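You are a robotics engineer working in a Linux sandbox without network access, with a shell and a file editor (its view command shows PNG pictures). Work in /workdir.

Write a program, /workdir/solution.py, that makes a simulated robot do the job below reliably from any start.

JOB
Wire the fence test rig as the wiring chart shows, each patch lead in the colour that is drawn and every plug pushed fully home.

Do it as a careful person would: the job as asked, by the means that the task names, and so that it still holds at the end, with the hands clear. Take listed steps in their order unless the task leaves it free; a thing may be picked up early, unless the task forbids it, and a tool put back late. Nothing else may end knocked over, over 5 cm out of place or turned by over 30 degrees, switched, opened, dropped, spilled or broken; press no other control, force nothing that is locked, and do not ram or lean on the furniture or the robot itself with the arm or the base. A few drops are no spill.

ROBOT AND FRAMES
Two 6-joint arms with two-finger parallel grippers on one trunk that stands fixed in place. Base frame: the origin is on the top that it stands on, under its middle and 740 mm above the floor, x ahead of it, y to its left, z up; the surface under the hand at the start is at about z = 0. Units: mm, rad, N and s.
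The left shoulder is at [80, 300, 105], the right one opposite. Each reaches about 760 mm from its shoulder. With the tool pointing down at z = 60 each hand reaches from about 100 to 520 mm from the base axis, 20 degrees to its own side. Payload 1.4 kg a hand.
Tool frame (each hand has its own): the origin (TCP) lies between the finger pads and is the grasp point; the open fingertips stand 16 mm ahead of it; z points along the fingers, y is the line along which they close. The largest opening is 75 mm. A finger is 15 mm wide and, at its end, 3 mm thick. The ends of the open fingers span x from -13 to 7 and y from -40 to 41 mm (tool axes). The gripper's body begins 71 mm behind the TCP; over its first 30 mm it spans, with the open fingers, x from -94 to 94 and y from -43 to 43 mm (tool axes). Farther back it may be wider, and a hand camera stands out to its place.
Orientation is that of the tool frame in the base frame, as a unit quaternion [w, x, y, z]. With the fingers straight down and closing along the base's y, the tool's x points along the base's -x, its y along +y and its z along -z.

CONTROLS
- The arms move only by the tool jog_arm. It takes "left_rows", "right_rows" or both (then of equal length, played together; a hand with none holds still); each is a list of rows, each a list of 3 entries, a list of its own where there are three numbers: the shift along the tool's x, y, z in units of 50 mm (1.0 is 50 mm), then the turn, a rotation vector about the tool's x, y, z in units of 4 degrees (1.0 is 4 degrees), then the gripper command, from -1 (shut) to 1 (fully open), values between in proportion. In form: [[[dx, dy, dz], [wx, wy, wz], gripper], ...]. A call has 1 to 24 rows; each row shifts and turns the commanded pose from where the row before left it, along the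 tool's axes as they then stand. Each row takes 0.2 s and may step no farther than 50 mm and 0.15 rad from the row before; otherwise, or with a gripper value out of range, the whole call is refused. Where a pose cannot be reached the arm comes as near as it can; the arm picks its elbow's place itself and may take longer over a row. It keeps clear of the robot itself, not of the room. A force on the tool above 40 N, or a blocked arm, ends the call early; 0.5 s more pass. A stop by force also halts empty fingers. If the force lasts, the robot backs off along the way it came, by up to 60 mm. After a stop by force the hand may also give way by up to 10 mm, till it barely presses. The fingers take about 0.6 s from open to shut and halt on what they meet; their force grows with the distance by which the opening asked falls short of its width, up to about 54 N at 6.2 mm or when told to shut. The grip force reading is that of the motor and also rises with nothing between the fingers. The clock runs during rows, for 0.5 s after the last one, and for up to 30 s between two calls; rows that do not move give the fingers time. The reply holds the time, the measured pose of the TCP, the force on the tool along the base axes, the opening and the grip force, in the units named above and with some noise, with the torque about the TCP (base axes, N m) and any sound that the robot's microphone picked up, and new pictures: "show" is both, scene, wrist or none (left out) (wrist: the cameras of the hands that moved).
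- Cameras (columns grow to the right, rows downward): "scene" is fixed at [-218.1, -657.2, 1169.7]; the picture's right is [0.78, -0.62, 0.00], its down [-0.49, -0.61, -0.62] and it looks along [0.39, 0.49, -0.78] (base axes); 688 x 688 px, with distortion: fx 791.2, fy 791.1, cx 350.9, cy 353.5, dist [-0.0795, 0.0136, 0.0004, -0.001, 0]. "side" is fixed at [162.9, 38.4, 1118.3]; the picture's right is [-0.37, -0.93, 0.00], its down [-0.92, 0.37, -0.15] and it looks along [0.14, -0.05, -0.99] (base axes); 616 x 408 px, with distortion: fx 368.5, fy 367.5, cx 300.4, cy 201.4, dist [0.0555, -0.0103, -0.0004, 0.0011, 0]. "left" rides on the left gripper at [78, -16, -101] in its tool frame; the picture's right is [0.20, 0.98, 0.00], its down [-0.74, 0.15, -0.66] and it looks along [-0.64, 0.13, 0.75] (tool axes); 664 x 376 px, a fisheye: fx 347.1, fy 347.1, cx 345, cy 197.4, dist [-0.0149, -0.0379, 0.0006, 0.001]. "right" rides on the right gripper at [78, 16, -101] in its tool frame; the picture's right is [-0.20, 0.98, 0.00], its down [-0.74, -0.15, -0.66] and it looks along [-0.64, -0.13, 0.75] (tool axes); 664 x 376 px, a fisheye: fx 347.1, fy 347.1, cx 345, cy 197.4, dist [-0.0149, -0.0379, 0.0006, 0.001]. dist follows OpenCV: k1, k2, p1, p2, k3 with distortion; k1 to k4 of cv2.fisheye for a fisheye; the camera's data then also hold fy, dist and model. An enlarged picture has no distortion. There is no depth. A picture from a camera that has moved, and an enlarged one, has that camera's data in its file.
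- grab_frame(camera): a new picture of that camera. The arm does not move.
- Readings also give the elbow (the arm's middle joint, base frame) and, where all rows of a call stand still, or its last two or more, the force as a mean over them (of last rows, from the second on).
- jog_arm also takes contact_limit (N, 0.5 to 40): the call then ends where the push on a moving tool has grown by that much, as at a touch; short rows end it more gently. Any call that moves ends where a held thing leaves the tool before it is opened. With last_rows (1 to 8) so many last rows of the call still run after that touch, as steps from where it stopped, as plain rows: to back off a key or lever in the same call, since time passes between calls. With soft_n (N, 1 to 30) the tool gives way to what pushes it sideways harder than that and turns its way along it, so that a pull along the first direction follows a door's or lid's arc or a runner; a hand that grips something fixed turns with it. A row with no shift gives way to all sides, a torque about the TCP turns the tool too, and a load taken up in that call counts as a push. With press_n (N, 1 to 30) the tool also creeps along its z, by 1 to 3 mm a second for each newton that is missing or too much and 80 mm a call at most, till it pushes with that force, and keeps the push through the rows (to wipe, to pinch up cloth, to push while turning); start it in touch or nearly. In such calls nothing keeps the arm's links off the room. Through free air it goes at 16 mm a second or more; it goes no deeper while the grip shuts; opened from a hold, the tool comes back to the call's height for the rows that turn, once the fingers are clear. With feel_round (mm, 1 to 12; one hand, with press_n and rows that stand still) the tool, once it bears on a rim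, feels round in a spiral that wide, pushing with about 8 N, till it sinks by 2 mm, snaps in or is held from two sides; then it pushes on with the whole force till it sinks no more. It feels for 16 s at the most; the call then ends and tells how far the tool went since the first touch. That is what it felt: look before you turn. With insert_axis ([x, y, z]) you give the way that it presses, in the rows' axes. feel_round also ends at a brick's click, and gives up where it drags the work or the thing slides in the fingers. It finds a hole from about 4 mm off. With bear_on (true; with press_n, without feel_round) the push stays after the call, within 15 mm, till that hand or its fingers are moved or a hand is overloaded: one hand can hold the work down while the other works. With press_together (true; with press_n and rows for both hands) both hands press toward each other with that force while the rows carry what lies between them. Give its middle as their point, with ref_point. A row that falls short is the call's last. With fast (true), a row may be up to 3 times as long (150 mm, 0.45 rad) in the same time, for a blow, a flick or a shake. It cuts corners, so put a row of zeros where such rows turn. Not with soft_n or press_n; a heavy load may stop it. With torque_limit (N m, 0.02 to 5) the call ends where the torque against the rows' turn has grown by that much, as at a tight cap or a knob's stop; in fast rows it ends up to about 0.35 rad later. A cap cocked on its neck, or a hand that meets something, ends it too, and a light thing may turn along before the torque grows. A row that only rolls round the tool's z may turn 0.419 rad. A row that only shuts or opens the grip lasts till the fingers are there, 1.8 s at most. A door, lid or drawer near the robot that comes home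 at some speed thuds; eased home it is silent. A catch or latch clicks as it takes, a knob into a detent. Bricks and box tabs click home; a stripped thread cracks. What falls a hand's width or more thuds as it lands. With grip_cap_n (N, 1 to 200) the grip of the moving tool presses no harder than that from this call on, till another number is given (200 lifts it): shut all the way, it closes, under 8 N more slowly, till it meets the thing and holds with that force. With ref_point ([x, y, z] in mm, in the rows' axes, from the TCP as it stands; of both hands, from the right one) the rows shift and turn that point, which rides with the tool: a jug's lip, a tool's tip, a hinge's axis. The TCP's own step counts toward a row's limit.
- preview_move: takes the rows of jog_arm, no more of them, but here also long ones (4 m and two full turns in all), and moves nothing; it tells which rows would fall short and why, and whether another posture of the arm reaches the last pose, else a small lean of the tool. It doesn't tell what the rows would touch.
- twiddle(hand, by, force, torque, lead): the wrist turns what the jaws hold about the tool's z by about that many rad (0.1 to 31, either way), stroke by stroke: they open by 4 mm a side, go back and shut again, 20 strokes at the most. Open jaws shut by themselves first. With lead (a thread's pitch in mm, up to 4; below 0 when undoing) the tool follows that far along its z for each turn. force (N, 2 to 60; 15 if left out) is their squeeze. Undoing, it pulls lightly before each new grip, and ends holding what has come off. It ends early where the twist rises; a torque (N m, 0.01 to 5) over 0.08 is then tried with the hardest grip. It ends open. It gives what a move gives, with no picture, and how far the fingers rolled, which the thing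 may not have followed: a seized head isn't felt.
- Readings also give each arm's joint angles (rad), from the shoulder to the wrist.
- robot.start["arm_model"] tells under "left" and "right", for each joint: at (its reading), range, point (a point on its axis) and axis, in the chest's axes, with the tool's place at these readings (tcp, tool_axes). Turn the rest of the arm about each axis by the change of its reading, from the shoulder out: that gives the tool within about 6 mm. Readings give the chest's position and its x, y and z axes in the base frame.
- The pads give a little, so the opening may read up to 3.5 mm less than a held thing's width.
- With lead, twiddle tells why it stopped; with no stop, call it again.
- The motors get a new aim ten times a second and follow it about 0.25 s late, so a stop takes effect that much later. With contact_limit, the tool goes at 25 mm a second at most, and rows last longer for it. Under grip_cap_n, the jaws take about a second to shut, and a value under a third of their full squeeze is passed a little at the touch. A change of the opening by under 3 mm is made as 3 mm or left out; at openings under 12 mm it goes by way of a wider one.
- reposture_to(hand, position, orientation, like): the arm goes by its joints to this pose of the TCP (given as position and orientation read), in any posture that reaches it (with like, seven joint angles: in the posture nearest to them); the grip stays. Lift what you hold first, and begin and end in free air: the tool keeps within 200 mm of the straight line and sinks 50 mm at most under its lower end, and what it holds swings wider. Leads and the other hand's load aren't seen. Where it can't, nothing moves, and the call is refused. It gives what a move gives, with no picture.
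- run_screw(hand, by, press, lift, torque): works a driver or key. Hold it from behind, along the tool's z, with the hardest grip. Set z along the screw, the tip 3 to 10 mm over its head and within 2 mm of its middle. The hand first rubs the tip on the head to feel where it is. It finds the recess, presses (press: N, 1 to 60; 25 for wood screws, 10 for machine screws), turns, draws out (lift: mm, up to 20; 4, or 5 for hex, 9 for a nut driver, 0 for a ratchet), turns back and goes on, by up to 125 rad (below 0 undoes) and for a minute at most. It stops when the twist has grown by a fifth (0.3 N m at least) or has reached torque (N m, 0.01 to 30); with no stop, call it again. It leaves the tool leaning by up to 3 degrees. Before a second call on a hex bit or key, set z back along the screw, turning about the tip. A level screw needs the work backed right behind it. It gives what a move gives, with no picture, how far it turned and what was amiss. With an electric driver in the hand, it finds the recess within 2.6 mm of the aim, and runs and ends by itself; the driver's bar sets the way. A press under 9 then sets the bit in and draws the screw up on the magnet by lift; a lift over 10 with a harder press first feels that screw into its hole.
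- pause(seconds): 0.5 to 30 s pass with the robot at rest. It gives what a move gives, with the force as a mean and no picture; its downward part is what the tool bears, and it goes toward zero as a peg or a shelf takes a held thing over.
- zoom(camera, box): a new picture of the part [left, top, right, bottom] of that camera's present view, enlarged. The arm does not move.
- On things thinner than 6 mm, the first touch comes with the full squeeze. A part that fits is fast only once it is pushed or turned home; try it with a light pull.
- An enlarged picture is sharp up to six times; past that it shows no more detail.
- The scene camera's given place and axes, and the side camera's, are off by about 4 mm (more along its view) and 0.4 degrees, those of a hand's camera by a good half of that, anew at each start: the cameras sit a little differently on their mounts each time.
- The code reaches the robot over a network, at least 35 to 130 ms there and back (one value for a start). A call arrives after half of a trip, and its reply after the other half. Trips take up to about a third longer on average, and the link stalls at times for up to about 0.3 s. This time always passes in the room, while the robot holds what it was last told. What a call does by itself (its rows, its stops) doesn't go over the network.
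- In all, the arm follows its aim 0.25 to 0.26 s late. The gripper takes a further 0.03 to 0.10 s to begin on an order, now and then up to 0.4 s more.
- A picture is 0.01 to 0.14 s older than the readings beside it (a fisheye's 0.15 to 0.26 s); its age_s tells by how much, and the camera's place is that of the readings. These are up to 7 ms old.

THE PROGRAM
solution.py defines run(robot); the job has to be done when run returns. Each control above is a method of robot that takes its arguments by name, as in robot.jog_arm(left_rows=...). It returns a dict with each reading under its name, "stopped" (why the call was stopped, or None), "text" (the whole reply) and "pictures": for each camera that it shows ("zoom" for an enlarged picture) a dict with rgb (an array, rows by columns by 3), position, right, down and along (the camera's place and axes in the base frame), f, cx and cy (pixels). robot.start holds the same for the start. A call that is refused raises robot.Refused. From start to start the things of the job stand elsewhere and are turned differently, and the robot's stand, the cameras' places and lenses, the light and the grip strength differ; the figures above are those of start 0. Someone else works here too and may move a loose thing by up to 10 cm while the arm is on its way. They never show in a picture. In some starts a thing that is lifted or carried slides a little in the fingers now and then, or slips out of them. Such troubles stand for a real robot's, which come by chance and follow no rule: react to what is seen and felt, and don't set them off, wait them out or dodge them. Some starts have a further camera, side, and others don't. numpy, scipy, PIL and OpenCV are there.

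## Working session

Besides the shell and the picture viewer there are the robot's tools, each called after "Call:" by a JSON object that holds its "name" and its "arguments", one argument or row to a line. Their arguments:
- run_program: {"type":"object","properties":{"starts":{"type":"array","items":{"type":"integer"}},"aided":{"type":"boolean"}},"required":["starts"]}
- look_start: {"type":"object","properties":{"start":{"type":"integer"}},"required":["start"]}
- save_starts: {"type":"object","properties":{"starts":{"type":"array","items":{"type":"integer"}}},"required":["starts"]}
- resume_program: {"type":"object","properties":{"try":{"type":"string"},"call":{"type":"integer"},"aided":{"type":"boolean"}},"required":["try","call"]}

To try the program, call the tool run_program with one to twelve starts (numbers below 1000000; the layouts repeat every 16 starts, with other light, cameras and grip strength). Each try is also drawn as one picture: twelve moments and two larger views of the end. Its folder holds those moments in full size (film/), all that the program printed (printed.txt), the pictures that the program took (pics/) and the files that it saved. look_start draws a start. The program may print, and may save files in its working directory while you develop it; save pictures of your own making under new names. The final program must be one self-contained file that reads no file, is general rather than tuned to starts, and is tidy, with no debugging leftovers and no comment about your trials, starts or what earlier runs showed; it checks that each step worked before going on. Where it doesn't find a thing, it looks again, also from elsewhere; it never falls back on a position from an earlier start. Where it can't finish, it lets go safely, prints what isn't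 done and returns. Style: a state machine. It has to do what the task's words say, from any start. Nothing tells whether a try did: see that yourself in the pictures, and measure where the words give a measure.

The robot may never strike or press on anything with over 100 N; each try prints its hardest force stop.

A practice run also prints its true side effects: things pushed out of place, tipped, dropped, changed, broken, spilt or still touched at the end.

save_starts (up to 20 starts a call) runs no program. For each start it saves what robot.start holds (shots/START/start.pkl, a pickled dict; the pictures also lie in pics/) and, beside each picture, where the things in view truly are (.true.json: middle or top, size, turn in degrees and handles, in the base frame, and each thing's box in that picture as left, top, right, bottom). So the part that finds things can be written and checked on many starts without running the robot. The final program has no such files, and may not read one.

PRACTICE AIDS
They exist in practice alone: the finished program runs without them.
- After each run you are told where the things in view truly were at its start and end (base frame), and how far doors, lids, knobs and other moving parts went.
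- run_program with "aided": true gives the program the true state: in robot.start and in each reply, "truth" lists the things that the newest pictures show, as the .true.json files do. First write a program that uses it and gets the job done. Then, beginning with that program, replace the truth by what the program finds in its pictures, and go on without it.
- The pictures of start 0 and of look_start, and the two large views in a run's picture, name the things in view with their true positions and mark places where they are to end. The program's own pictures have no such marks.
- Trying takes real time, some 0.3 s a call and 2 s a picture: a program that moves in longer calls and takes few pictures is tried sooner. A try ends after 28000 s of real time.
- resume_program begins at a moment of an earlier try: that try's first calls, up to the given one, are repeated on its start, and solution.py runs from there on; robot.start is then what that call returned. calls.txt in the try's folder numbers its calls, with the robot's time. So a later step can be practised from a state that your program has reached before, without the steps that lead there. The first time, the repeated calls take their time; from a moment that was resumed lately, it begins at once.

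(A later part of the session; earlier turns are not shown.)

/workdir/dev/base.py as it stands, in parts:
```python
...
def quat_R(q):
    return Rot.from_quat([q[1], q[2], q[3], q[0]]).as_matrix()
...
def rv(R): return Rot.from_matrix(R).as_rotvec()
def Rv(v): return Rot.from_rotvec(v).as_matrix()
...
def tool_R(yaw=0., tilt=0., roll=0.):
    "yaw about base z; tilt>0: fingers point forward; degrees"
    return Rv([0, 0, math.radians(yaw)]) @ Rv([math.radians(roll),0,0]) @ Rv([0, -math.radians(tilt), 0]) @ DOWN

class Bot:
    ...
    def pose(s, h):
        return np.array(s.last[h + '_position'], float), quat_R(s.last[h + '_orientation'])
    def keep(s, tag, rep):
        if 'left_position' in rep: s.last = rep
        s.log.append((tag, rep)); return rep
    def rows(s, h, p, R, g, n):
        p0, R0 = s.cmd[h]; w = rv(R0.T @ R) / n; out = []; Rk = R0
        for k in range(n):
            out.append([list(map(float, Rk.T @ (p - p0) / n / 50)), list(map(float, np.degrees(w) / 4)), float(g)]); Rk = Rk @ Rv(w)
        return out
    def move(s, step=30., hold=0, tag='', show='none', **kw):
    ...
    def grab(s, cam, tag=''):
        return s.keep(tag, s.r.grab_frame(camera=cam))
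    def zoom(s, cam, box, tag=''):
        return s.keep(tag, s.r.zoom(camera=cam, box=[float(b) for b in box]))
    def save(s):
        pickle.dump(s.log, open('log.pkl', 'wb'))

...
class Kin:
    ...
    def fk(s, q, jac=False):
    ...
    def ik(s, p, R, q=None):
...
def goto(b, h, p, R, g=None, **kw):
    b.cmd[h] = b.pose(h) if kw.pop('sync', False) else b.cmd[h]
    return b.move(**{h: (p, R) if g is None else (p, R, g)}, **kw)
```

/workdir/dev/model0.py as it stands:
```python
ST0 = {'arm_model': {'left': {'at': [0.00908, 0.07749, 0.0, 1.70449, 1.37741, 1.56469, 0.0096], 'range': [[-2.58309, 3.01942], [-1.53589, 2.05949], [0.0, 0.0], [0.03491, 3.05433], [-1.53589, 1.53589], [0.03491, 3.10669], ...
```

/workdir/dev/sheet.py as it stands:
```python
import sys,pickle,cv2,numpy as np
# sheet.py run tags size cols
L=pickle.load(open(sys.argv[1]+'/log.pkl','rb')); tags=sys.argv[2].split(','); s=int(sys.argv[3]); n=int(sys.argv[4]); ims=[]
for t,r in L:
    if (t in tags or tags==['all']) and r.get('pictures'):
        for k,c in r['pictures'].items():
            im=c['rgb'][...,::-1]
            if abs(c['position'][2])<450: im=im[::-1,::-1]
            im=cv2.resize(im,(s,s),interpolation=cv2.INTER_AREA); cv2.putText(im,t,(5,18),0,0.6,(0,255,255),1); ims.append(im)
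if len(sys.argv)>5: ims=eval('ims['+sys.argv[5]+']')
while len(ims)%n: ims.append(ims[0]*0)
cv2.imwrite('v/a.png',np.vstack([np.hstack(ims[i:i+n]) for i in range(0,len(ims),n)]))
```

```bash
cd /workdir; head -24 runs/005_start0/printed.txt | cut -c1-150; python3 dev/sheet.py runs/005_start0 push 400 4 ::2
```

```text
push left t 31.6 cmd [389.27  56.18  41.04] err [-2.47  1.72  0.56] rot [0.27 0.26 0.01] F [-3.0, 1.0, 0.0] w 13.5 53.3 None
      [386.8  57.9  41.6] [-2.05, 1.57, 0.04] [-0.03, -0.03, -0.01] [0.763, 0.246, 0.0, 1.967, 0.403, 2.033, 0.634] None
push left t 32.9 cmd [392.27  56.18  41.04] err [-5.17  2.12  0.56] rot [ 0.46  0.36 -0.16] F [-3.5, 1.3, 0.7] w 13.5 53.7 None
      [387.1  58.3  41.6] [-4.52, 2.53, 0.55] [-0.03, -0.12, 0.05] [0.761, 0.248, 0.0, 1.963, 0.407, 2.032, 0.63] None
([400.0, 55.0, 33.0], -90.0, 90)
push left t 34.4 cmd [395.27  56.18  41.04] err [-8.07  2.22  0.76] rot [ 0.75  0.73 -0.3 ] F [-4.6, 2.3, 1.4] w 13.5 53.9 None
      [387.2  58.4  41.8] [-4.85, 2.48, 1.03] [0.04, -0.13, 0.06] [0.761, 0.251, 0.0, 1.957, 0.415, 2.03, 0.627] None
push left t 35.8 cmd [398.27  56.18  41.04] err [-10.67   2.42   1.16] rot [ 1.08  1.24 -0.54] F [-5.9, 2.7, 2.1] w 13.5 53.9 None
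      [387.6  58.6  42.2] [-6.85, 2.78, 2.03] [-0.03, -0.15, 0.04] [0.757, 0.257, 0.0, 1.944, 0.429, 2.023, 0.62] None
([400.0, 56.0, 34.0], -91.0, 89)
push left t 37.2 cmd [401.27  56.18  41.04] err [-13.57   2.62   1.36] rot [ 1.2   1.46 -0.86] F [-7.5, 2.1, 3.0] w 13.5 54.3 None
      [387.7  58.8  42.4] [-7.81, 2.76, 3.08] [0.01, -0.19, 0.07] [0.756, 0.26, 0.0, 1.937, 0.438, 2.021, 0.616] None
push left t 38.6 cmd [404.27  56.18  41.04] err [-16.37   2.82   1.66] rot [ 1.42  1.97 -1.15] F [-8.8, 1.8, 4.1] w 13.5 53.8 None
      [387.9  59.   42.7] [-8.7, 2.95, 4.01] [-0.05, -0.21, 0.1] [0.754, 0.264, 0.0, 1.929, 0.449, 2.014, 0.609] None
([400.0, 56.0, 34.0], -91.0, 89)
push left t 40.0 cmd [407.27  56.18  41.04] err [-19.17   3.22   1.96] rot [ 1.65  2.69 -1.43] F [-9.2, 2.6, 4.8] w 13.5 53.9 None
      [388.1  59.4  43. ] [-9.67, 3.05, 4.71] [-0.04, -0.22, 0.05] [0.749, 0.269, 0.0, 1.916, 0.466, 2.005, 0.604] None
push left t 41.4 cmd [410.27  56.18  41.04] err [-21.97   3.52   2.26] rot [ 1.65  3.06 -1.79] F [-10.1, 2.1, 5.7] w 13.5 54.2 None
      [388.3  59.7  43.3] [-10.82, 3.15, 5.51] [-0.04, -0.25, 0.09] [0.745, 0.271, 0.0, 1.908, 0.475, 1.997, 0.597] None
([401.0, 56.0, 35.0], -92.0, 87)
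push left t 42.9 cmd [413.27  56.18  41.04] err [-24.77   3.52   2.46] rot [ 2.02  3.38 -1.78] F [-10.5, 3.2, 5.5] w 13.5 54.4 None
      [388.5  59.7  43.5] [-11.56, 2.61, 6.76] [-0.03, -0.27, 0.1] [0.745, 0.276, 0.0, 1.899, 0.487, 1.995, 0.593] None
push left t 44.3 cmd [416.27  56.18  41.04] err [-27.57   3.72   2.56] rot [ 2.17  3.86 -2.21] F [-12.6, 3.3, 7.0] w 13.5 53.9 None
      [388.7  59.9  43.6] [-12.39, 3.14, 7.42] [-0.05, -0.31, 0.09] [0.742, 0.278, 0.0, 1.894, 0.492, 1.99, 0.586] None
```

View /workdir/v/a.png

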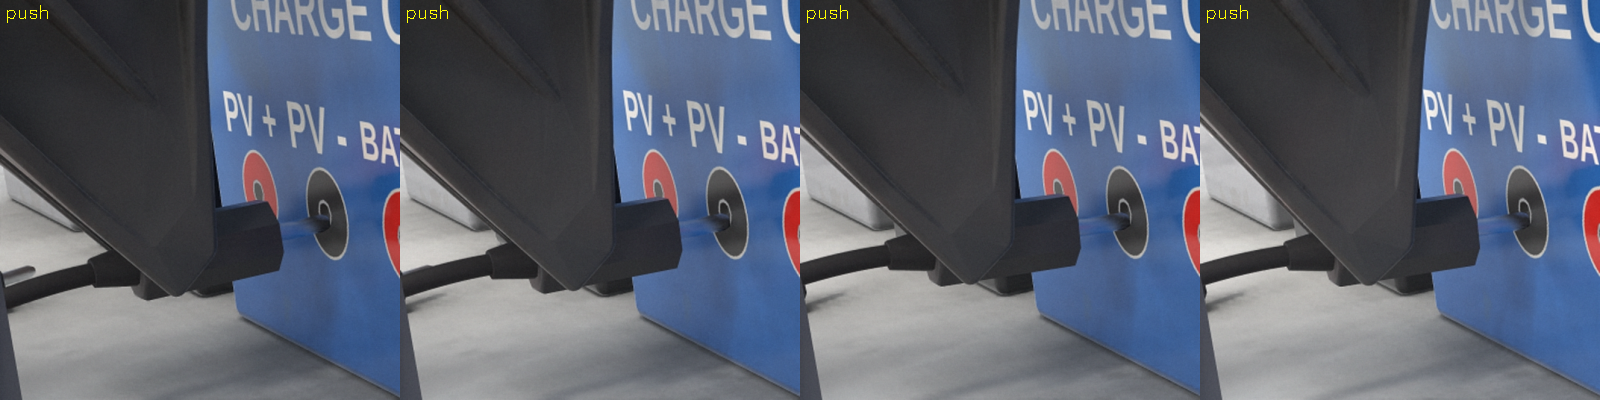

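```bash
cd /workdir; cat > dev/fr2.py <<'EOF'
import sys; sys.path.insert(0,'dev')
from base import *
st=pickle.load(open('shots/0/start.pkl','rb')); k=Kin(st,'left')
L=[(t,r) for t,r in pickle.load(open('runs/005_start0/log.pkl','rb')) if 'left_position' in r]; byt={r['time']:r for t,r in L}; A=[];T=[]
for l in [l for l in open('runs/005_start0/printed.txt') if ' left t ' in l]:
    t=float(l.split(' t ')[1].split()[0]); r=byt[t]; g=lambda key: np.array(l.split(key+' [')[1].split(']')[0].split(),float)
    q=np.array(r['left_joint angles'])[Kin.J]; qc,_=k.ik(g('cmd'),Rv(np.radians(-g('rot')))@quat_R(r['left_orientation']),q)
    J=k.fk(q,True)[2]; A.append(qc-q); T.append(-J.T@np.r_[np.array(r.get('left_mean force',r['left_contact_force']))/1000,r['left_torque']])
    print((A[-1]*1000).round(),T[-1])
A=np.array(A);T=np.array(T)
for j in range(6): c=np.polyfit(A[:,j],T[:,j],1); print(j,c,np.std(T[:,j]-np.polyval(c,A[:,j])),np.std(T[:,j]))
print(J)
EOF
python3 dev/fr2.py
```

```text
[ -1.   8.  -4. -11.  -1.  -1.] [ 0.01 -0.1  -0.76 -0.52 -0.02  0.06]
[ -5.  13.  -9. -15.  -3.  -3.] [-0.21  0.   -1.32 -0.95 -0.02  0.05]
[-11.  17. -12. -24.  -3.  -5.] [-0.3   0.13 -1.27 -1.   -0.06  0.09]
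[-13.  19.  -8. -39.   1.  -4.] [-0.7   0.48 -1.42 -1.23  0.09  0.07]
[-17.  23. -11. -48.  -0.  -5.] [-0.91  0.84 -1.3  -1.3   0.07  0.07]
[-21.  26. -12. -59.   4.  -3.] [-1.03  1.2  -1.21 -1.36  0.11  0.02]
[-21.  29.  -9. -76.  10.  -3.] [-1.27  1.43 -1.24 -1.5   0.17  0.07]
[-22.  34. -10. -85.  15.  -1.] [-1.47  1.71 -1.25 -1.63  0.2   0.04]
[-28.  37. -11. -97.  14.  -2.] [-1.82  2.18 -0.91 -1.58  0.27  0.01]
[ -30.   43.  -16. -102.   17.   -0.] [-1.85  2.42 -0.97 -1.72  0.25  0.03]
[ -30.   45.  -12. -119.   27.   -0.] [-2.04  2.5  -1.22 -1.99  0.35  0.04]
[ -33.   48.  -11. -131.   29.   -5.] [-2.13  2.55 -1.29 -2.07  0.36  0.05]
[ -34.   49.  -12. -140.   36.   -5.] [-2.27  2.49 -1.61 -2.33  0.43  0.04]
[ -37.   52.  -11. -153.   39.   -2.] [-2.42  2.82 -1.39 -2.32  0.48  0.03]
0 [72.22  0.25] 0.11039335669148051 0.7801690112016678
1 [72.05 -0.8 ] 0.16169783191029968 1.0148591476091673
2 [15.69 -1.06] 0.20422272973116604 0.2082648325870348
3 [10.88 -0.68] 0.10828461419574367 0.5086929067625561
4 [11.54  0.04] 0.034307289635965056 0.1661068215391782
5 [-6.63  0.03] 0.018722127539274828 0.021639038405184385
[[-239.44  -45.37 -233.64 -171.37   95.23   -2.3 ]
 [-329.73   40.43  208.22  152.72  133.35  -43.84]
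 [  -0.   -385.47 -307.39  -69.37   36.63   -2.25]
 [   0.      0.67    0.67    0.67    0.67   -0.55]
 [   0.      0.75    0.75    0.75   -0.6    -0.01]
 [  -1.      0.      0.     -0.      0.43    0.83]]
```

```bash
cd /workdir; cat >> dev/base.py <<'EOF'

KP = np.array([80, 80, 80, 10, 10, 10.])
class JArm:
    def __init__(s, b, h, start):
        s.b = b; s.h = h; s.k = Kin(start, h); s.qc = s.k.ik(*b.cmd[h], s.q())[0]
    def q(s):
        q = np.array(s.b.last[s.h + '_joint angles'])[Kin.J]; p, R, J, _ = s.k.fk(q, True); A = J[:3]
        return q + A.T @ np.linalg.solve(A @ A.T + 1e4 * np.eye(3), np.array(s.b.last[s.h + '_position']) - p)
    def send(s, qs, g=None, **kw):
        if g is not None: s.b.grip[s.h] = g
        p0, R0 = s.k.fk(s.qc); rows = []
        for q in qs:
            p, R = s.k.fk(q); rows.append([list(map(float, R0.T @ (p - p0) / 50)), list(map(float, np.degrees(rv(R0.T @ R)) / 4)), float(s.b.grip[s.h])]); p0, R0 = p, R
        r = s.b.keep('j', s.b.r.jog_arm(**{s.h + '_rows': rows}, show='none', **kw)); s.qc = np.array(qs[-1]); s.b.cmd[s.h] = (p0, R0)
        if r['stopped']: print('STOP', r['stopped'])
        return r
    def ramp(s, q, n, hold=0, **kw):
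        return s.send([s.qc + (q - s.qc) * (k + 1) / n for k in range(n)] + [q] * hold, **kw)
EOF
cat > dev/e5.py <<'EOF'
def run(robot):
    robot.start = robot.pause(seconds=0.5)
    b = Bot(robot); b.grip['left'] = -1
    b.cmd['left'] = (np.array([386.27, 56.18, 43.04]), Rv(np.radians([0.01, -0.11, 0.21])) @ b.pose('left')[1])
    goto(b, 'left', b.cmd['left'][0] + [-25, 0, 5], b.cmd['left'][1])
    a = JArm(b, 'left', ST0); q0 = a.qc.copy(); f = lambda v: ' '.join('%5.1f' % x for x in v * 1000)
    try:
        for c in list(range(0, 25, 3)) + list(range(21, -25, -3)) + list(range(-21, 13, 3)):
            a.send([q0 + c / 1000]); print('stair', c, f(a.q() - q0))
        rng = np.random.default_rng(0)
        D = np.array([6, 11, 10, 13, 9, 7.]) / 1000
        for name, seq in (('d1', [(-1) ** k * (2.2 - 1.6 * k / 9) for k in range(10)]), ('d2', [(-1) ** (k // 2) * (1.7 - 1.1 * (k // 2) / 5) for k in range(12)]),
                          ('d3', [(-1) ** k * 2.0 for k in range(6)] + [1.5, -1.0]), ('d4', [(-1) ** k * 3.0 for k in range(4)] + [2, -1.3])):
            for t in range(6):
                qd = q0 + rng.normal(0, 0.005, 6)
                a.send([qd + D * v for v in seq] + [qd]); e = a.q() - qd
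                print(name, f(e), a.k.fk(a.q())[0] - a.k.fk(qd)[0])
    finally:
        b.save()
EOF
cat dev/base.py dev/model0.py dev/e5.py > solution.py
```

```text
(no output)
```

Call:
{"name": "resume_program", "arguments": {
  "try": "004_start0",
  "call": 37
}}

```text
start 0: the program crashed; ended at 110 s after 58 calls; force stops 0; side effects: rig black lead3 b is still touched; picture: runs/006_start0/film.png
truly, at the start (base frame, mm): red patch lead middle [206.0, 272.0, 3.0]; red plug middle [314.0, 252.0, 7.0], turned -114.0 degrees; red plug middle [294.0, 207.0, 7.0], turned -114.0 degrees; black patch lead middle [282.0, 417.0, 3.0]; black plug middle [393.0, 415.0, 7.0], turned -104.0 degrees; black plug middle [380.0, 366.0, 7.0], turned -104.0 degrees; red patch lead middle [230.0, -12.0, 5.0]; red plug middle [322.0, 47.0, 7.0], turned -68.0 degrees; red plug middle [339.0, 4.0, 7.0], turned -73.0 degrees; black patch lead middle [270.0, 125.0, 3.0]; black plug middle [370.0, 172.0, 7.0], turned -78.0 degrees; black plug middle [381.0, 124.0, 7.0], turned -78.0 degrees; red patch lead middle [252.0, -293.0, 6.0]; red plug middle [349.0, -243.0, 7.0], turned -74.0 degrees; red plug middle [362.0, -284.0, 8.0], turned -77.0 degrees; black patch lead middle [247.0, -49.0, 3.0]
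truly, at the end (base frame, mm): red patch lead middle [206.0, 272.0, 3.0]; red plug middle [314.0, 252.0, 7.0], turned -114.0 degrees; red plug middle [294.0, 207.0, 7.0], turned -114.0 degrees; black patch lead middle [282.0, 417.0, 3.0]; black plug middle [393.0, 415.0, 7.0], turned -104.0 degrees; black plug middle [380.0, 366.0, 7.0], turned -104.0 degrees; red patch lead middle [230.0, -12.0, 5.0]; red plug middle [322.0, 47.0, 7.0], turned -68.0 degrees; red plug middle [339.0, 4.0, 7.0], turned -73.0 degrees; black patch lead middle [270.0, 95.0, 12.0]; black plug middle [370.0, 172.0, 8.0], turned -66.0 degrees; black plug middle [376.0, 52.0, 39.0], turned -90.0 degrees; red patch lead middle [252.0, -293.0, 6.0]; red plug middle [349.0, -243.0, 7.0], turned -74.0 degrees; red plug middle [362.0, -284.0, 8.0], turned -77.0 degrees; black patch lead middle [247.0, -49.0, 3.0]
4.0
stair -21 -23.9  -9.5 -21.7 -15.4 -20.6 -24.0
stair -18 -20.4  -9.4 -21.1 -14.9 -20.8 -24.0
stair -15 -17.3  -8.7 -21.4  -5.0 -19.2 -13.9
stair -12 -15.5  -8.8 -19.7  -6.2 -17.1 -13.9
stair -9  -9.4  -9.8 -15.4  -4.2 -13.7 -14.1
stair -6  -8.9 -10.4 -10.1  -4.7 -13.8 -14.2
stair -3  -4.2  -8.4  -7.2   2.0  -6.9  -7.0
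stair 0  -3.1  -9.0  -2.7   0.9  -6.4  -5.1
stair 3   0.4  -3.3  -2.5   8.2  -2.0  -0.0
stair 6   0.1  -2.2  -0.5   5.7  -2.0   0.1
stair 9   3.8   0.6  -0.3  11.0  -1.5  -0.1
stair 12   6.6   5.0   1.4  15.9   2.3   7.0
d1  -1.0  -0.7  -3.5   5.4  -4.1  -2.8 [-0.22 -0.06  0.72]
d1  -0.8   0.5  -2.0   3.3  -0.1  -5.1 [0.12 0.55 0.18]
d1  -2.4   5.3  -8.1   9.8  -2.2  -3.4 [ 0.42  0.53 -0.31]
d1  -0.9   0.3  -1.5  11.2  -3.7   0.3 [-1.54  1.27 -0.72]
d1   1.1   3.5   3.4   1.8  -0.9  -1.1 [-1.49  0.82 -2.54]
d1  -3.0  -1.3   0.6   6.8  -5.4  -4.9 [-0.91  1.6  -0.52]
d2  -1.6   6.3  -0.6   0.9  -3.3   1.3 [-0.2   0.27 -2.31]
d2  -5.6  -0.2  -1.8  -3.2  -9.2  -3.8 [ 1.36 -0.28  0.51]
d2  -4.8   3.0  -5.0   6.3  -2.6  -1.2 [ 0.93  1.17 -0.17]
d2  -4.8  -0.4  -0.7   4.7  -3.8  -1.8 [ 0.23  1.64 -0.2 ]
d2  -3.0  -2.1  -3.7   6.5  -5.0   0.4 [0.12 0.35 1.13]
d2  -2.5   2.4  -5.4   5.3  -5.3  -4.4 [ 0.35 -0.02  0.12]
d3  -2.9   1.0  -1.8   4.4  -7.0  -0.7 [-0.31  0.34 -0.49]
d3   0.3   5.4  -1.3   2.6  -4.7  -1.7 [-0.89 -0.26 -2.  ]
d3   0.4   0.4  -1.1  12.0  -3.0   2.5 [-1.99  1.09 -0.89]
d3   1.8  -1.4   1.8   5.1  -4.2   1.8 [-1.94  0.01 -0.65]
d3   0.9  10.1  -7.4   2.3  -4.7   1.1 [ 0.19 -1.84 -1.77]
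d3  -2.5   6.4  -4.0  -1.3  -4.7  -3.1 [ 0.96 -0.57 -1.16]
Traceback (most recent call last):
  File "solution.py", line 131, in run
    a.send([qd + D * v for v in seq] + [qd]); e = a.q() - qd
    ~~~~~~^^^^^^^^^^^^^^^^^^^^^^^^^^^^^^^^^^
  File "solution.py", line 110, in send
    r = s.b.keep('j', s.b.r.jog_arm(**{s.h + '_rows': rows}, show='none', **kw)); s.qc = np.array(qs[-1]); s.b.cmd[s.h] = (p0, R0)
                      ~~~~~~~~~~~~~^^^^^^^^^^^^^^^^^^^^^^^^^^^^^^^^^^^^^^^^^^^^
Refused: row 2 steps farther than a row can; nothing moved
```

```bash
cd /workdir; cat runs/006_start0/printed.txt | head -44
```

```text
 left t 30.8 cmd [361.27  56.18  48.04] err [ 2.83 -1.88 -2.04] rot [-0.08  0.51 -0.35] F [2.4, -2.2, -0.9] w 13.5 53.5 None
stair 0  -5.5  15.6 -12.7  -1.0 -12.0  -8.0
stair 3  -0.4  15.4 -10.3   1.4  -4.9  -3.0
stair 6   2.6  15.3  -7.4  11.5   0.4   3.9
stair 9   5.8  15.0   0.8   9.6   0.5   5.8
stair 12   5.6  15.4   0.7  14.7   0.8   5.9
stair 15   9.9  15.6   4.2  18.0   5.2  14.0
stair 18  10.0  14.6  13.2  17.6   5.0  13.1
stair 21  13.2  14.7  14.8  17.2   5.3  14.1
stair 24  21.0  17.7  16.4  28.6  19.0  23.1
stair 21  19.4  17.6  16.5  26.8  17.8  21.1
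stair 18  17.5  18.6  15.4  27.1  18.0  21.0
stair 15  16.3  18.4  14.0  24.8  18.2  20.0
stair 12  11.6  17.6  13.3  15.7  12.2  18.0
stair 9  11.6  18.2   8.1  19.2  12.1  18.1
stair 6   8.7  18.2   8.0  14.1  10.6   9.2
stair 3   6.3  15.3   4.3  15.2   9.5   8.9
stair 0   0.1  12.9   2.9   7.9   3.9  -1.0
stair -3  -2.0  10.8  -1.6   8.4   4.0  -1.0
stair -6  -6.7   7.0  -5.3   4.2  -2.6  -8.1
stair -9  -6.7   3.5  -5.8   2.0  -3.0  -8.0
stair -12  -9.5   2.5 -10.7   3.4  -4.4 -10.3
stair -15 -14.5  -6.2 -11.5  -7.5 -11.7 -17.1
stair -18 -19.3  -7.1 -15.4  -9.0 -15.1 -17.1
stair -21 -20.9  -6.4 -21.4 -10.1 -15.0 -17.0
stair -24 -24.0  -8.9 -22.1 -13.5 -20.5 -24.0
stair -21 -23.9  -9.5 -21.7 -15.4 -20.6 -24.0
stair -18 -20.4  -9.4 -21.1 -14.9 -20.8 -24.0
stair -15 -17.3  -8.7 -21.4  -5.0 -19.2 -13.9
stair -12 -15.5  -8.8 -19.7  -6.2 -17.1 -13.9
stair -9  -9.4  -9.8 -15.4  -4.2 -13.7 -14.1
stair -6  -8.9 -10.4 -10.1  -4.7 -13.8 -14.2
stair -3  -4.2  -8.4  -7.2   2.0  -6.9  -7.0
stair 0  -3.1  -9.0  -2.7   0.9  -6.4  -5.1
stair 3   0.4  -3.3  -2.5   8.2  -2.0  -0.0
stair 6   0.1  -2.2  -0.5   5.7  -2.0   0.1
stair 9   3.8   0.6  -0.3  11.0  -1.5  -0.1
stair 12   6.6   5.0   1.4  15.9   2.3   7.0
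d1  -1.0  -0.7  -3.5   5.4  -4.1  -2.8 [-0.22 -0.06  0.72]
d1  -0.8   0.5  -2.0   3.3  -0.1  -5.1 [0.12 0.55 0.18]
d1  -2.4   5.3  -8.1   9.8  -2.2  -3.4 [ 0.42  0.53 -0.31]
d1  -0.9   0.3  -1.5  11.2  -3.7   0.3 [-1.54  1.27 -0.72]
d1   1.1   3.5   3.4   1.8  -0.9  -1.1 [-1.49  0.82 -2.54]
d1  -3.0  -1.3   0.6   6.8  -5.4  -4.9 [-0.91  1.6  -0.52]
```

```bash
cd /workdir; cat > dev/e6.py <<'EOF'
def run(robot):
    b = Bot(robot)
    def both(x, y, z, yaw, tilt, g, tag):
        b.move(left=([x, y, z], tool_R(yaw, tilt), g), right=([x, -y, z], tool_R(-yaw, tilt), g), tag=tag, step=45)
    try:
        both(270, 300, 170, 0, 20, 1, 'up')
        for P in ((220, 300, 210, 0, 25), (290, 370, 110, -20, 30), (280, 220, 60, -25, 40), (290, 110, 110, 0, 35), (270, 150, 160, 30, 12)):
            both(*P, 1, 'move')
            for h in ('left', 'right'): b.zoom(h, [170, 20, 520, 370], 'cal_' + h)
        for h in ('left', 'right'): b.zoom(h, [235, 40, 455, 260], 'tips_' + h)
        for P in ((190, 120, 150, 0, 0), (270, 120, 160, 0, 0), (350, 120, 180, 0, 8), (350, 350, 180, 0, 8), (270, 350, 160, 0, 0), (190, 350, 145, 0, 0)):
            both(*P, -1, 'move')
            for h in ('left', 'right'): b.grab(h, 'map_' + h)
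    finally:
        b.log.insert(0, ('start', robot.start)); b.save()
EOF
cat dev/base.py dev/e6.py > solution.py
```

```text
(no output)
```

Call:
{"name": "run_program", "arguments": {
  "starts": [3,11,13,7],
  "aided": true
}}

```text
start 3: the program ran to its end; ended at 19 s after 36 calls; force stops 0; side effects: none; picture: runs/007_start3/film.png
truly, at the start (base frame, mm): red patch lead middle [259.0, 262.0, 3.0]; red plug middle [361.0, 303.0, 7.0], turned -81.0 degrees; red plug middle [369.0, 254.0, 7.0], turned -84.0 degrees; black patch lead middle [384.0, 388.0, 3.0]; black plug middle [456.0, 471.0, 7.0], turned -54.0 degrees; black plug middle [485.0, 430.0, 7.0], turned -54.0 degrees; red patch lead middle [321.0, 67.0, 4.0]; red plug middle [429.0, 86.0, 7.0], turned -90.0 degrees; red plug middle [429.0, 36.0, 7.0], turned -90.0 degrees; black patch lead middle [267.0, 187.0, 3.0]; black plug middle [376.0, 204.0, 7.0], turned -97.0 degrees; black plug middle [371.0, 154.0, 7.0], turned -94.0 degrees; red patch lead middle [179.0, -144.0, 3.0]; red plug middle [289.0, -132.0, 7.0], turned -97.0 degrees; red plug middle [283.0, -182.0, 7.0], turned -97.0 degrees; black patch lead middle [227.0, 63.0, 3.0]
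truly, at the end (base frame, mm): red patch lead middle [259.0, 262.0, 3.0]; red plug middle [361.0, 303.0, 7.0], turned -81.0 degrees; red plug middle [369.0, 254.0, 7.0], turned -84.0 degrees; black patch lead middle [384.0, 388.0, 3.0]; black plug middle [456.0, 471.0, 7.0], turned -54.0 degrees; black plug middle [485.0, 430.0, 7.0], turned -54.0 degrees; red patch lead middle [321.0, 67.0, 4.0]; red plug middle [429.0, 86.0, 7.0], turned -90.0 degrees; red plug middle [429.0, 36.0, 7.0], turned -90.0 degrees; black patch lead middle [267.0, 187.0, 3.0]; black plug middle [376.0, 204.0, 7.0], turned -97.0 degrees; black plug middle [371.0, 154.0, 7.0], turned -94.0 degrees; red patch lead middle [179.0, -144.0, 3.0]; red plug middle [289.0, -132.0, 7.0], turned -97.0 degrees; red plug middle [283.0, -182.0, 7.0], turned -97.0 degrees; black patch lead middle [227.0, 63.0, 3.0]
5  0.29  0.22] F [-0.2, -2.3, -1.5] w 74.9 0.0 None
move right t 2.5 cmd [ 220 -300  210] err [ 1.8 -0.9 -2.4] rot [0.22 0.04 0.05] F [0.0, 0.2, -1.5] w 74.9 0.1 None
move left t 4.1 cmd [290 370 110] err [-0.7  0.5  2. ] rot [ 0.35 -0.08 -0.06] F [-0.4, -1.3, 1.6] w 74.9 0.1 None
move right t 4.1 cmd [ 290 -370  110] err [-0.3  0.1  2.6] rot [-0.49  0.04  0.01] F [-0.2, 0.6, 1.6] w 74.9 0.0 None
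move left t 5.8 cmd [280 220  60] err [-0.9 -0.2 -0.1] rot [-0.15  0.01 -0.25] F [1.6, 0.7, 2.2] w 74.9 0.0 None
move right t 5.8 cmd [ 280 -220   60] err [0.2 1.  1.8] rot [ 0.03 -0.17  0.69] F [2.1, -0.6, 1.5] w 74.9 0.1 None
move left t 7.5 cmd [290 110 110] err [-1.6  1.1 -1.1] rot [ 0.03 -0.02 -0.11] F [-1.3, 2.7, -2.6] w 74.9 0.0 None
move right t 7.5 cmd [ 290 -110  110] err [-0.1 -1.4 -1. ] rot [0.01 0.09 0.36] F [0.4, -3.1, -2.6] w 74.9 0.1 None
move left t 9.6 cmd [270 150 160] err [-1.1  0.6 -0.4] rot [ 0.31 -0.62 -0.28] F [-0.7, 1.4, -2.1] w 74.9 0.1 None
move right t 9.6 cmd [ 270 -150  160] err [-1.3 -0.6 -0.9] rot [-0.18 -0.41  0.76] F [-3.0, -2.0, -2.3] w 74.9 0.1 None
move left t 11.7 cmd [190 120 150] err [ 1.8 -0.3 -0.3] rot [ 0.11 -0.57  0.57] F [0.0, 0.5, -0.5] w 0.0 37.5 None
move right t 11.7 cmd [ 190 -120  150] err [ 1.3 -0.1 -0.4] rot [-0.34 -0.46 -0.34] F [-1.3, -1.5, -1.2] w 0.0 40.0 None
move left t 13.1 cmd [270 120 160] err [-2.7  0.4 -0.6] rot [ 0.23 -0.57  0.  ] F [-2.9, 1.7, -1.9] w 0.0 37.5 None
move right t 13.1 cmd [ 270 -120  160] err [-0.9 -0.1  0.1] rot [-0.34 -0.34 -0.11] F [-1.2, 0.3, -1.1] w 0.0 39.7 None
move left t 14.3 cmd [350 120 180] err [-2.8 -1.5 -0.4] rot [-0.24 -0.02  0.21] F [-4.3, 1.8, -3.1] w 0.0 37.7 None
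move right t 14.3 cmd [ 350 -120  180] err [-3.2  2.5  0.2] rot [ 0.33 -0.02  0.14] F [-3.9, -1.5, -2.6] w 0.0 40.5 None
move left t 16.3 cmd [350 350 180] err [-3.  -0.1 -1.3] rot [0.33 0.43 0.25] F [-1.4, -1.0, -2.0] w 0.0 37.6 None
move right t 16.3 cmd [ 350 -350  180] err [-2.2  0.8 -1.5] rot [-0.43  0.32 -0.37] F [-0.9, 0.5, -1.0] w 0.0 40.8 None
move left t 17.6 cmd [270 350 160] err [ 3.  -0.9 -0.7] rot [-0.34 -0.23  0.11] F [2.0, 0.2, 1.8] w 0.0 37.4 None
move right t 17.6 cmd [ 270 -350  160] err [3.9 1.4 0.2] rot [-0.11 -0.57  0.23] F [0.9, -0.6, 0.4] w 0.0 40.3 None
move left t 18.8 cmd [190 350 145] err [ 3.3 -0.1 -0.6] rot [-0.23 -0.34  0.23] F [1.7, -0.6, 2.2] w 0.0 37.9 None
move right t 18.8 cmd [ 190 -350  145] err [ 3.8 -0.4  0. ] rot [-0.23 -0.46  0.11] F [1.3, 0.2, 1.8] w 0.0 40.3 None

start 11: the program ran to its end; ended at 19 s after 36 calls; force stops 0; side effects: none; picture: runs/007_start11/film.png
truly, at the start (base frame, mm): red patch lead middle [249.0, 120.0, 6.0]; red plug middle [357.0, 144.0, 7.0], turned -87.0 degrees; red plug middle [354.0, 118.0, 7.0], turned -76.0 degrees; black patch lead middle [253.0, 185.0, 3.0]; black plug middle [342.0, 250.0, 7.0], turned -67.0 degrees; black plug middle [361.0, 204.0, 7.0], turned -68.0 degrees; red patch lead middle [301.0, -88.0, 3.0]; red plug middle [408.0, -60.0, 7.0], turned -89.0 degrees; red plug middle [409.0, -110.0, 7.0], turned -89.0 degrees; black patch lead middle [233.0, 52.0, 4.0]; black plug middle [341.0, 54.0, 7.0], turned -104.0 degrees; black plug middle [335.0, 4.0, 8.0], turned -101.0 degrees; red patch lead middle [308.0, -372.0, 3.0]; red plug middle [418.0, -367.0, 7.0], turned -99.0 degrees; red plug middle [409.0, -415.0, 7.0], turned -100.0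 degrees; black patch lead middle [276.0, -163.0, 3.0]
truly, at the end (base frame, mm): red patch lead middle [249.0, 120.0, 6.0]; red plug middle [357.0, 144.0, 7.0], turned -87.0 degrees; red plug middle [354.0, 118.0, 7.0], turned -76.0 degrees; black patch lead middle [253.0, 185.0, 3.0]; black plug middle [342.0, 250.0, 7.0], turned -67.0 degrees; black plug middle [361.0, 204.0, 7.0], turned -68.0 degrees; red patch lead middle [301.0, -88.0, 3.0]; red plug middle [408.0, -60.0, 7.0], turned -89.0 degrees; red plug middle [409.0, -110.0, 7.0], turned -89.0 degrees; black patch lead middle [233.0, 52.0, 4.0]; black plug middle [341.0, 54.0, 7.0], turned -104.0 degrees; black plug middle [335.0, 4.0, 8.0], turned -101.0 degrees; red patch lead middle [308.0, -372.0, 3.0]; red plug middle [418.0, -367.0, 7.0], turned -99.0 degrees; red plug middle [409.0, -415.0, 7.0], turned -100.0 degrees; black patch lead middle [276.0, -163.0, 3.0]
 rot [-0.48  0.4  -0.46] F [0.7, 0.4, -2.2] w 74.9 0.0 None
move right t 2.5 cmd [ 220 -300  210] err [ 1.3  0.1 -3.1] rot [0.04 0.51 0.36] F [-0.9, -0.2, -2.4] w 74.9 0.0 None
move left t 4.1 cmd [290 370 110] err [0.2 1.3 3.3] rot [ 0.57 -0.46  0.26] F [-0.4, -1.4, 0.9] w 74.9 0.1 None
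move right t 4.1 cmd [ 290 -370  110] err [ 0.1 -0.7  3.8] rot [-0.55 -0.57 -0.27] F [0.0, 1.8, 1.9] w 74.9 0.0 None
move left t 5.8 cmd [280 220  60] err [-0.8 -2.7  4.6] rot [-0.73 -0.2   0.18] F [-2.0, -1.4, 1.5] w 74.9 0.0 None
move right t 5.8 cmd [ 280 -220   60] err [0.6 0.3 1.4] rot [0.13 0.11 0.26] F [1.3, -1.4, 0.7] w 74.9 0.1 None
move left t 7.4 cmd [290 110 110] err [-0.8 -0.4  0.7] rot [-0.51 -0.06  0.08] F [0.2, 1.9, -1.7] w 74.9 0.0 None
move right t 7.4 cmd [ 290 -110  110] err [-0.7 -2.1 -1.2] rot [0.18 0.09 0.18] F [-1.9, -3.2, -1.2] w 74.9 0.1 None
move left t 9.5 cmd [270 150 160] err [-1.   0.1  0.4] rot [ 0.18 -0.06 -0.52] F [-2.4, 1.1, -2.4] w 74.9 0.1 None
move right t 9.5 cmd [ 270 -150  160] err [-0.5 -0.3 -0.9] rot [-0.27 -0.04  0.26] F [-2.5, 0.2, -2.7] w 74.9 0.0 None
move left t 11.6 cmd [190 120 150] err [ 3.1 -0.6 -0.5] rot [ 0.   -0.23  0.69] F [0.8, -0.1, 0.0] w 0.0 41.8 None
move right t 11.6 cmd [ 190 -120  150] err [2.2 0.1 0.3] rot [ 0.11 -0.69 -0.46] F [0.5, 0.2, 1.8] w 0.0 39.3 None
move left t 12.8 cmd [270 120 160] err [ 0.8 -0.5  1. ] rot [-0.46 -0.92 -0.11] F [-2.3, 2.2, -2.3] w 0.0 41.8 None
move right t 12.8 cmd [ 270 -120  160] err [-1.5 -1.2 -0.3] rot [-0.11 -0.46 -0.23] F [-2.6, -2.3, -1.8] w 0.0 40.0 None
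move left t 14.3 cmd [350 120 180] err [10.1 -8.6  1.9] rot [-2.06 -3.25 -0.14] F [-3.9, 2.2, -3.7] w 0.0 41.2 None
move right t 14.3 cmd [ 350 -120  180] err [-2.7  0.7  0.5] rot [ 0.24 -0.02 -0.21] F [-3.4, -1.0, -1.9] w 0.0 39.5 None
move left t 16.3 cmd [350 350 180] err [ 0.1 -0.5 -3.3] rot [ 0.24  0.55 -0.1 ] F [0.6, -0.3, -0.8] w 0.0 41.5 None
move right t 16.3 cmd [ 350 -350  180] err [-1.4 -0.5 -1.7] rot [-0.2   0.2  -0.36] F [-3.5, 1.2, -1.6] w 0.0 40.0 None
move left t 17.6 cmd [270 350 160] err [ 1.8 -0.7 -1.2] rot [-0.34  0.23 -0.34] F [1.6, -0.4, 2.3] w 0.0 41.9 None
move right t 17.6 cmd [ 270 -350  160] err [ 2.4  1.2 -0.2] rot [ 0.11 -0.34 -0.11] F [3.1, 0.0, 2.7] w 0.0 39.7 None
move left t 18.8 cmd [190 350 145] err [-1.3 -0.5  0.2] rot [-0.34  0.57 -0.46] F [1.5, 1.2, 1.2] w 0.0 41.5 None
move right t 18.8 cmd [ 190 -350  145] err [2.4 0.2 0.6] rot [ 0.   -0.57 -0.23] F [1.9, 1.3, 1.4] w 0.0 39.6 None

start 13: the program ran to its end; ended at 19 s after 36 calls; force stops 0; side effects: none; picture: runs/007_start13/film.png
truly, at the start (base frame, mm): red patch lead middle [135.0, 83.0, 3.0]; red plug middle [245.0, 94.0, 8.0], turned -98.0 degrees; red plug middle [238.0, 39.0, 7.0], turned -101.0 degrees; black patch lead middle [189.0, 196.0, 3.0]; black plug middle [265.0, 275.0, 7.0], turned -57.0 degrees; black plug middle [292.0, 233.0, 7.0], turned -57.0 degrees; red patch lead middle [204.0, -44.0, 3.0]; red plug middle [314.0, -32.0, 7.0], turned -97.0 degrees; red plug middle [307.0, -82.0, 7.0], turned -97.0 degrees; black patch lead middle [255.0, 79.0, 3.0]; black plug middle [365.0, 69.0, 7.0], turned -108.0 degrees; black plug middle [349.0, 21.0, 7.0], turned -109.0 degrees; red patch lead middle [251.0, -332.0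, 4.0]; red plug middle [360.0, -350.0, 7.0], turned -112.0 degrees; red plug middle [342.0, -396.0, 7.0], turned -112.0 degrees; black patch lead middle [222.0, -171.0, 3.0]
truly, at the end (base frame, mm): red patch lead middle [135.0, 83.0, 3.0]; red plug middle [245.0, 94.0, 8.0], turned -98.0 degrees; red plug middle [238.0, 39.0, 7.0], turned -101.0 degrees; black patch lead middle [189.0, 196.0, 3.0]; black plug middle [265.0, 275.0, 7.0], turned -57.0 degrees; black plug middle [292.0, 233.0, 7.0], turned -57.0 degrees; red patch lead middle [204.0, -44.0, 3.0]; red plug middle [314.0, -32.0, 7.0], turned -97.0 degrees; red plug middle [307.0, -82.0, 7.0], turned -97.0 degrees; black patch lead middle [255.0, 79.0, 3.0]; black plug middle [365.0, 69.0, 7.0], turned -108.0 degrees; black plug middle [349.0, 21.0, 7.0], turned -109.0 degrees; red patch lead middle [251.0, -332.0, 4.0]; red plug middle [360.0, -350.0, 7.0], turned -112.0 degrees; red plug middle [342.0, -396.0, 7.0], turned -112.0 degrees; black patch lead middle [222.0, -171.0, 3.0]
0.05] F [-0.1, -1.3, -1.5] w 75.1 0.0 None
move right t 2.4 cmd [ 220 -300  210] err [-0.2  0.  -1.4] rot [-0.29  0.4  -0.3 ] F [-0.1, 0.4, -3.4] w 75.1 0.2 None
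move left t 4.1 cmd [290 370 110] err [-1.   0.6  1.7] rot [ 0.17 -0.16  0.14] F [-1.7, -1.2, -0.4] w 75.1 0.1 None
move right t 4.1 cmd [ 290 -370  110] err [ 0.4 -0.1  1.1] rot [-0.53 -0.34 -0.01] F [1.1, 1.9, 1.0] w 75.1 0.1 None
move left t 5.7 cmd [280 220  60] err [ 0.8 -0.3  3. ] rot [-0.01 -0.02 -0.32] F [2.9, -0.3, 1.8] w 75.1 0.1 None
move right t 5.7 cmd [ 280 -220   60] err [ 0.4 -0.4  2. ] rot [-0.02  0.01 -0.3 ] F [0.3, 0.3, 0.7] w 75.1 0.2 None
move left t 7.3 cmd [290 110 110] err [-0.7  2.5 -2.8] rot [-0.26 -0.02 -0.32] F [0.0, 1.9, -0.4] w 75.1 0.1 None
move right t 7.3 cmd [ 290 -110  110] err [ 0.3 -0.3 -2. ] rot [-0.21  0.09  0.29] F [-2.1, -3.2, -2.9] w 75.1 0.0 None
move left t 9.4 cmd [270 150 160] err [-1.1 -0.5 -0.3] rot [ 0.08 -0.57 -0.52] F [-3.5, 1.7, -2.1] w 75.1 0.0 None
move right t 9.4 cmd [ 270 -150  160] err [-2.2  0.6 -1.2] rot [-0.21 -0.17  0.52] F [-2.0, -1.1, -1.3] w 75.1 0.0 None
move left t 11.4 cmd [190 120 150] err [ 4.3 -0.8  0.9] rot [-0.23 -0.92  0.57] F [0.5, -0.1, 2.1] w 0.0 25.9 None
move right t 11.4 cmd [ 190 -120  150] err [2.2 0.5 0.6] rot [-0.23 -0.34 -0.34] F [1.7, 0.4, 1.9] w 0.0 39.1 None
move left t 12.6 cmd [270 120 160] err [ 1.6 -2.3 -2.5] rot [ 0.11 -0.92  0.23] F [-3.5, 1.4, -1.3] w 0.0 25.9 None
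move right t 12.6 cmd [ 270 -120  160] err [-0.7  1.5  0.3] rot [-0.34 -0.57 -0.11] F [-1.9, -2.3, -2.1] w 0.0 39.7 None
move left t 13.9 cmd [350 120 180] err [-0.9 -4.2 -1.1] rot [-0.68 -0.15 -0.16] F [-3.3, 1.6, -2.4] w 0.0 25.6 None
move right t 13.9 cmd [ 350 -120  180] err [-3.5 -0.2  1.7] rot [ 0.01 -0.26 -0.11] F [-5.1, -3.0, -3.7] w 0.0 39.9 None
move left t 16.1 cmd [350 350 180] err [ 0.6 -2.5 -1. ] rot [0.45 0.09 0.15] F [-2.2, -0.9, -3.2] w 0.0 25.8 None
move right t 16.1 cmd [ 350 -350  180] err [-0.7  0.8  0.6] rot [-0.56  0.2  -0.27] F [0.7, -0.2, -0.4] w 0.0 38.9 None
move left t 17.3 cmd [270 350 160] err [ 4.4 -1.9  0.2] rot [-0.11 -0.57 -0.11] F [-0.5, -1.6, -0.6] w 0.0 25.0 None
move right t 17.3 cmd [ 270 -350  160] err [ 2.9  1.1 -2.1] rot [ 0.    0.   -0.11] F [2.5, -0.6, 1.6] w 0.0 39.6 None
move left t 18.7 cmd [190 350 145] err [-0.1 -0.4  0.1] rot [-0.11 -0.11  0.11] F [2.2, -0.7, 1.2] w 0.0 25.8 None
move right t 18.7 cmd [ 190 -350  145] err [ 2.3  4.3 -1.2] rot [0.   0.11 0.  ] F [2.4, -0.7, 2.9] w 0.0 39.5 None

start 7: the program ran to its end; ended at 19 s after 36 calls; force stops 0; side effects: none; picture: runs/007_start7/film.png
truly, at the start (base frame, mm): red patch lead middle [190.0, 301.0, 4.0]; red plug middle [286.0, 351.0, 7.0], turned -76.0 degrees; red plug middle [302.0, 306.0, 8.0], turned -78.0 degrees; black patch lead middle [294.0, 377.0, 3.0]; black plug middle [383.0, 356.0, 7.0], turned -90.0 degrees; black plug middle [383.0, 306.0, 7.0], turned -90.0 degrees; red patch lead middle [254.0, 128.0, 3.0]; red plug middle [364.0, 141.0, 7.0], turned -96.0 degrees; red plug middle [358.0, 92.0, 7.0], turned -96.0 degrees; black patch lead middle [184.0, 270.0, 4.0]; black plug middle [310.0, 249.0, 7.0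], turned -108.0 degrees; black plug middle [245.0, 193.0, 8.0], turned -117.0 degrees; red patch lead middle [211.0, -146.0, 4.0]; red plug middle [319.0, -162.0, 8.0], turned -109.0 degrees; red plug middle [302.0, -210.0, 7.0], turned -114.0 degrees; black patch lead middle [265.0, 39.0, 3.0]
truly, at the end (base frame, mm): red patch lead middle [190.0, 301.0, 4.0]; red plug middle [286.0, 351.0, 7.0], turned -76.0 degrees; red plug middle [302.0, 306.0, 8.0], turned -78.0 degrees; black patch lead middle [294.0, 377.0, 3.0]; black plug middle [383.0, 356.0, 7.0], turned -90.0 degrees; black plug middle [383.0, 306.0, 7.0], turned -90.0 degrees; red patch lead middle [254.0, 128.0, 3.0]; red plug middle [364.0, 141.0, 7.0], turned -96.0 degrees; red plug middle [358.0, 92.0, 7.0], turned -96.0 degrees; black patch lead middle [184.0, 270.0, 4.0]; black plug middle [310.0, 249.0, 7.0], turned -108.0 degrees; black plug middle [245.0, 193.0, 8.0], turned -117.0 degrees; red patch lead middle [211.0, -146.0, 4.0]; red plug middle [319.0, -162.0, 8.0], turned -109.0 degrees; red plug middle [302.0, -210.0, 7.0], turned -114.0 degrees; black patch lead middle [265.0, 39.0, 3.0]
2] rot [-0.22  0.51 -0.05] F [0.1, -1.6, -1.8] w 75.0 0.1 None
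move right t 2.5 cmd [ 220 -300  210] err [ 0.8  0.3 -2.6] rot [ 0.25  0.29 -0.06] F [-0.8, 0.2, -0.8] w 75.0 0.1 None
move left t 4.1 cmd [290 370 110] err [-0.5  0.4  4. ] rot [ 0.56 -0.34 -0.1 ] F [-0.1, -1.2, 1.2] w 75.0 0.0 None
move right t 4.1 cmd [ 290 -370  110] err [ 0.6 -0.3  2.3] rot [-0.6  -0.24 -0.25] F [1.1, 0.4, 3.0] w 75.0 0.0 None
move left t 5.8 cmd [280 220  60] err [0.4 0.3 1.5] rot [ 0.08  0.07 -0.19] F [2.3, 0.3, 1.5] w 75.0 0.0 None
move right t 5.8 cmd [ 280 -220   60] err [ 1.  -0.2  2.2] rot [-0.   -0.29  0.18] F [0.5, -0.8, 1.4] w 75.0 0.0 None
move left t 7.5 cmd [290 110 110] err [-1.7  1.7 -1.8] rot [-0.3  -0.02 -0.57] F [-0.5, 2.9, -2.1] w 75.0 0.1 None
move right t 7.5 cmd [ 290 -110  110] err [-1.4 -1.5 -1.7] rot [0.33 0.09 0.47] F [-0.7, -2.7, -2.4] w 75.0 0.1 None
move left t 9.5 cmd [270 150 160] err [-0.1  0.4 -1.7] rot [ 0.3  -0.51 -0.5 ] F [-2.6, 0.3, -1.8] w 75.0 0.0 None
move right t 9.5 cmd [ 270 -150  160] err [-1.3 -0.2 -1.7] rot [-0.35 -0.26  0.48] F [-3.1, -1.4, -1.8] w 75.0 0.1 None
move left t 11.6 cmd [190 120 150] err [ 2.7 -1.   0.1] rot [ 0.   -0.34  0.69] F [0.6, 1.2, -0.1] w 0.0 41.9 None
move right t 11.6 cmd [ 190 -120  150] err [ 1.9  0.4 -0.3] rot [ 0.   -0.57 -0.34] F [-1.4, -0.1, -0.5] w 0.0 36.5 None
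move left t 12.9 cmd [270 120 160] err [-1.1  0.1 -0.8] rot [ 0.34 -0.46  0.34] F [-2.7, 1.7, -2.8] w 0.0 41.8 None
move right t 12.9 cmd [ 270 -120  160] err [-1.9 -1.  -1. ] rot [-0.11 -0.69  0.  ] F [-3.0, -2.2, -1.8] w 0.0 36.6 None
move left t 14.1 cmd [350 120 180] err [-1.7 -2.6  0.9] rot [-0.35 -0.38  0.09] F [-4.9, 2.1, -3.0] w 0.0 41.2 None
move right t 14.1 cmd [ 350 -120  180] err [-4.1  1.4 -0.2] rot [ 0.45 -0.26  0.15] F [-3.2, -1.3, -2.8] w 0.0 36.4 None
move left t 16.1 cmd [350 350 180] err [-1.9 -0.7 -1.4] rot [0.43 0.43 0.37] F [-2.8, -0.2, -3.6] w 0.0 41.5 None
move right t 16.1 cmd [ 350 -350  180] err [-0.9 -0.9 -1.7] rot [-0.35  0.2   0.09] F [-1.9, 0.2, -1.0] w 0.0 36.1 None
move left t 17.5 cmd [270 350 160] err [ 2.8 -1.8  0.1] rot [ 0.   -0.11  0.  ] F [2.2, -0.5, 1.6] w 0.0 41.2 None
move right t 17.5 cmd [ 270 -350  160] err [3.  1.3 0.1] rot [0.23 0.   0.11] F [3.4, 0.8, 2.9] w 0.0 36.1 None
move left t 18.9 cmd [190 350 145] err [ 1.4 -1.7 -0.1] rot [0. 0. 0.] F [-0.1, -2.3, -1.0] w 0.0 41.6 None
move right t 18.9 cmd [ 190 -350  145] err [1.1 0.8 0. ] rot [0.23 0.11 0.  ] F [1.5, 0.7, 1.0] w 0.0 36.1 None
```

```bash
cd /workdir; ls -ld --time-style=full-iso runs/*; grep -c . runs/*/printed.txt
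```

```text
drwxr-xr-x 4 agent agent 4096 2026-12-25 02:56:44.968709261 +0000 runs/002_start0
drwxr-xr-x 4 agent agent 4096 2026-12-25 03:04:31.624688304 +0000 runs/003_start0
drwxr-xr-x 4 agent agent 4096 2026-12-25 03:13:17.176664702 +0000 runs/004_start0
drwxr-xr-x 4 agent agent 4096 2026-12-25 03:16:08.852656992 +0000 runs/005_start0
drwxr-xr-x 4 agent agent 4096 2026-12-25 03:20:44.520644612 +0000 runs/006_start0
drwxr-xr-x 4 agent agent 4096 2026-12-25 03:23:55.244636047 +0000 runs/007_start11
drwxr-xr-x 4 agent agent 4096 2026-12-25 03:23:55.452636038 +0000 runs/007_start13
drwxr-xr-x 4 agent agent 4096 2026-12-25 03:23:55.928636016 +0000 runs/007_start3
drwxr-xr-x 4 agent agent 4096 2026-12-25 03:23:55.436636038 +0000 runs/007_start7
runs/002_start0/printed.txt:43
runs/003_start0/printed.txt:72
runs/004_start0/printed.txt:40
runs/005_start0/printed.txt:57
runs/006_start0/printed.txt:73
runs/007_start11/printed.txt:24
runs/007_start13/printed.txt:24
runs/007_start3/printed.txt:24
runs/007_start7/printed.txt:24
```

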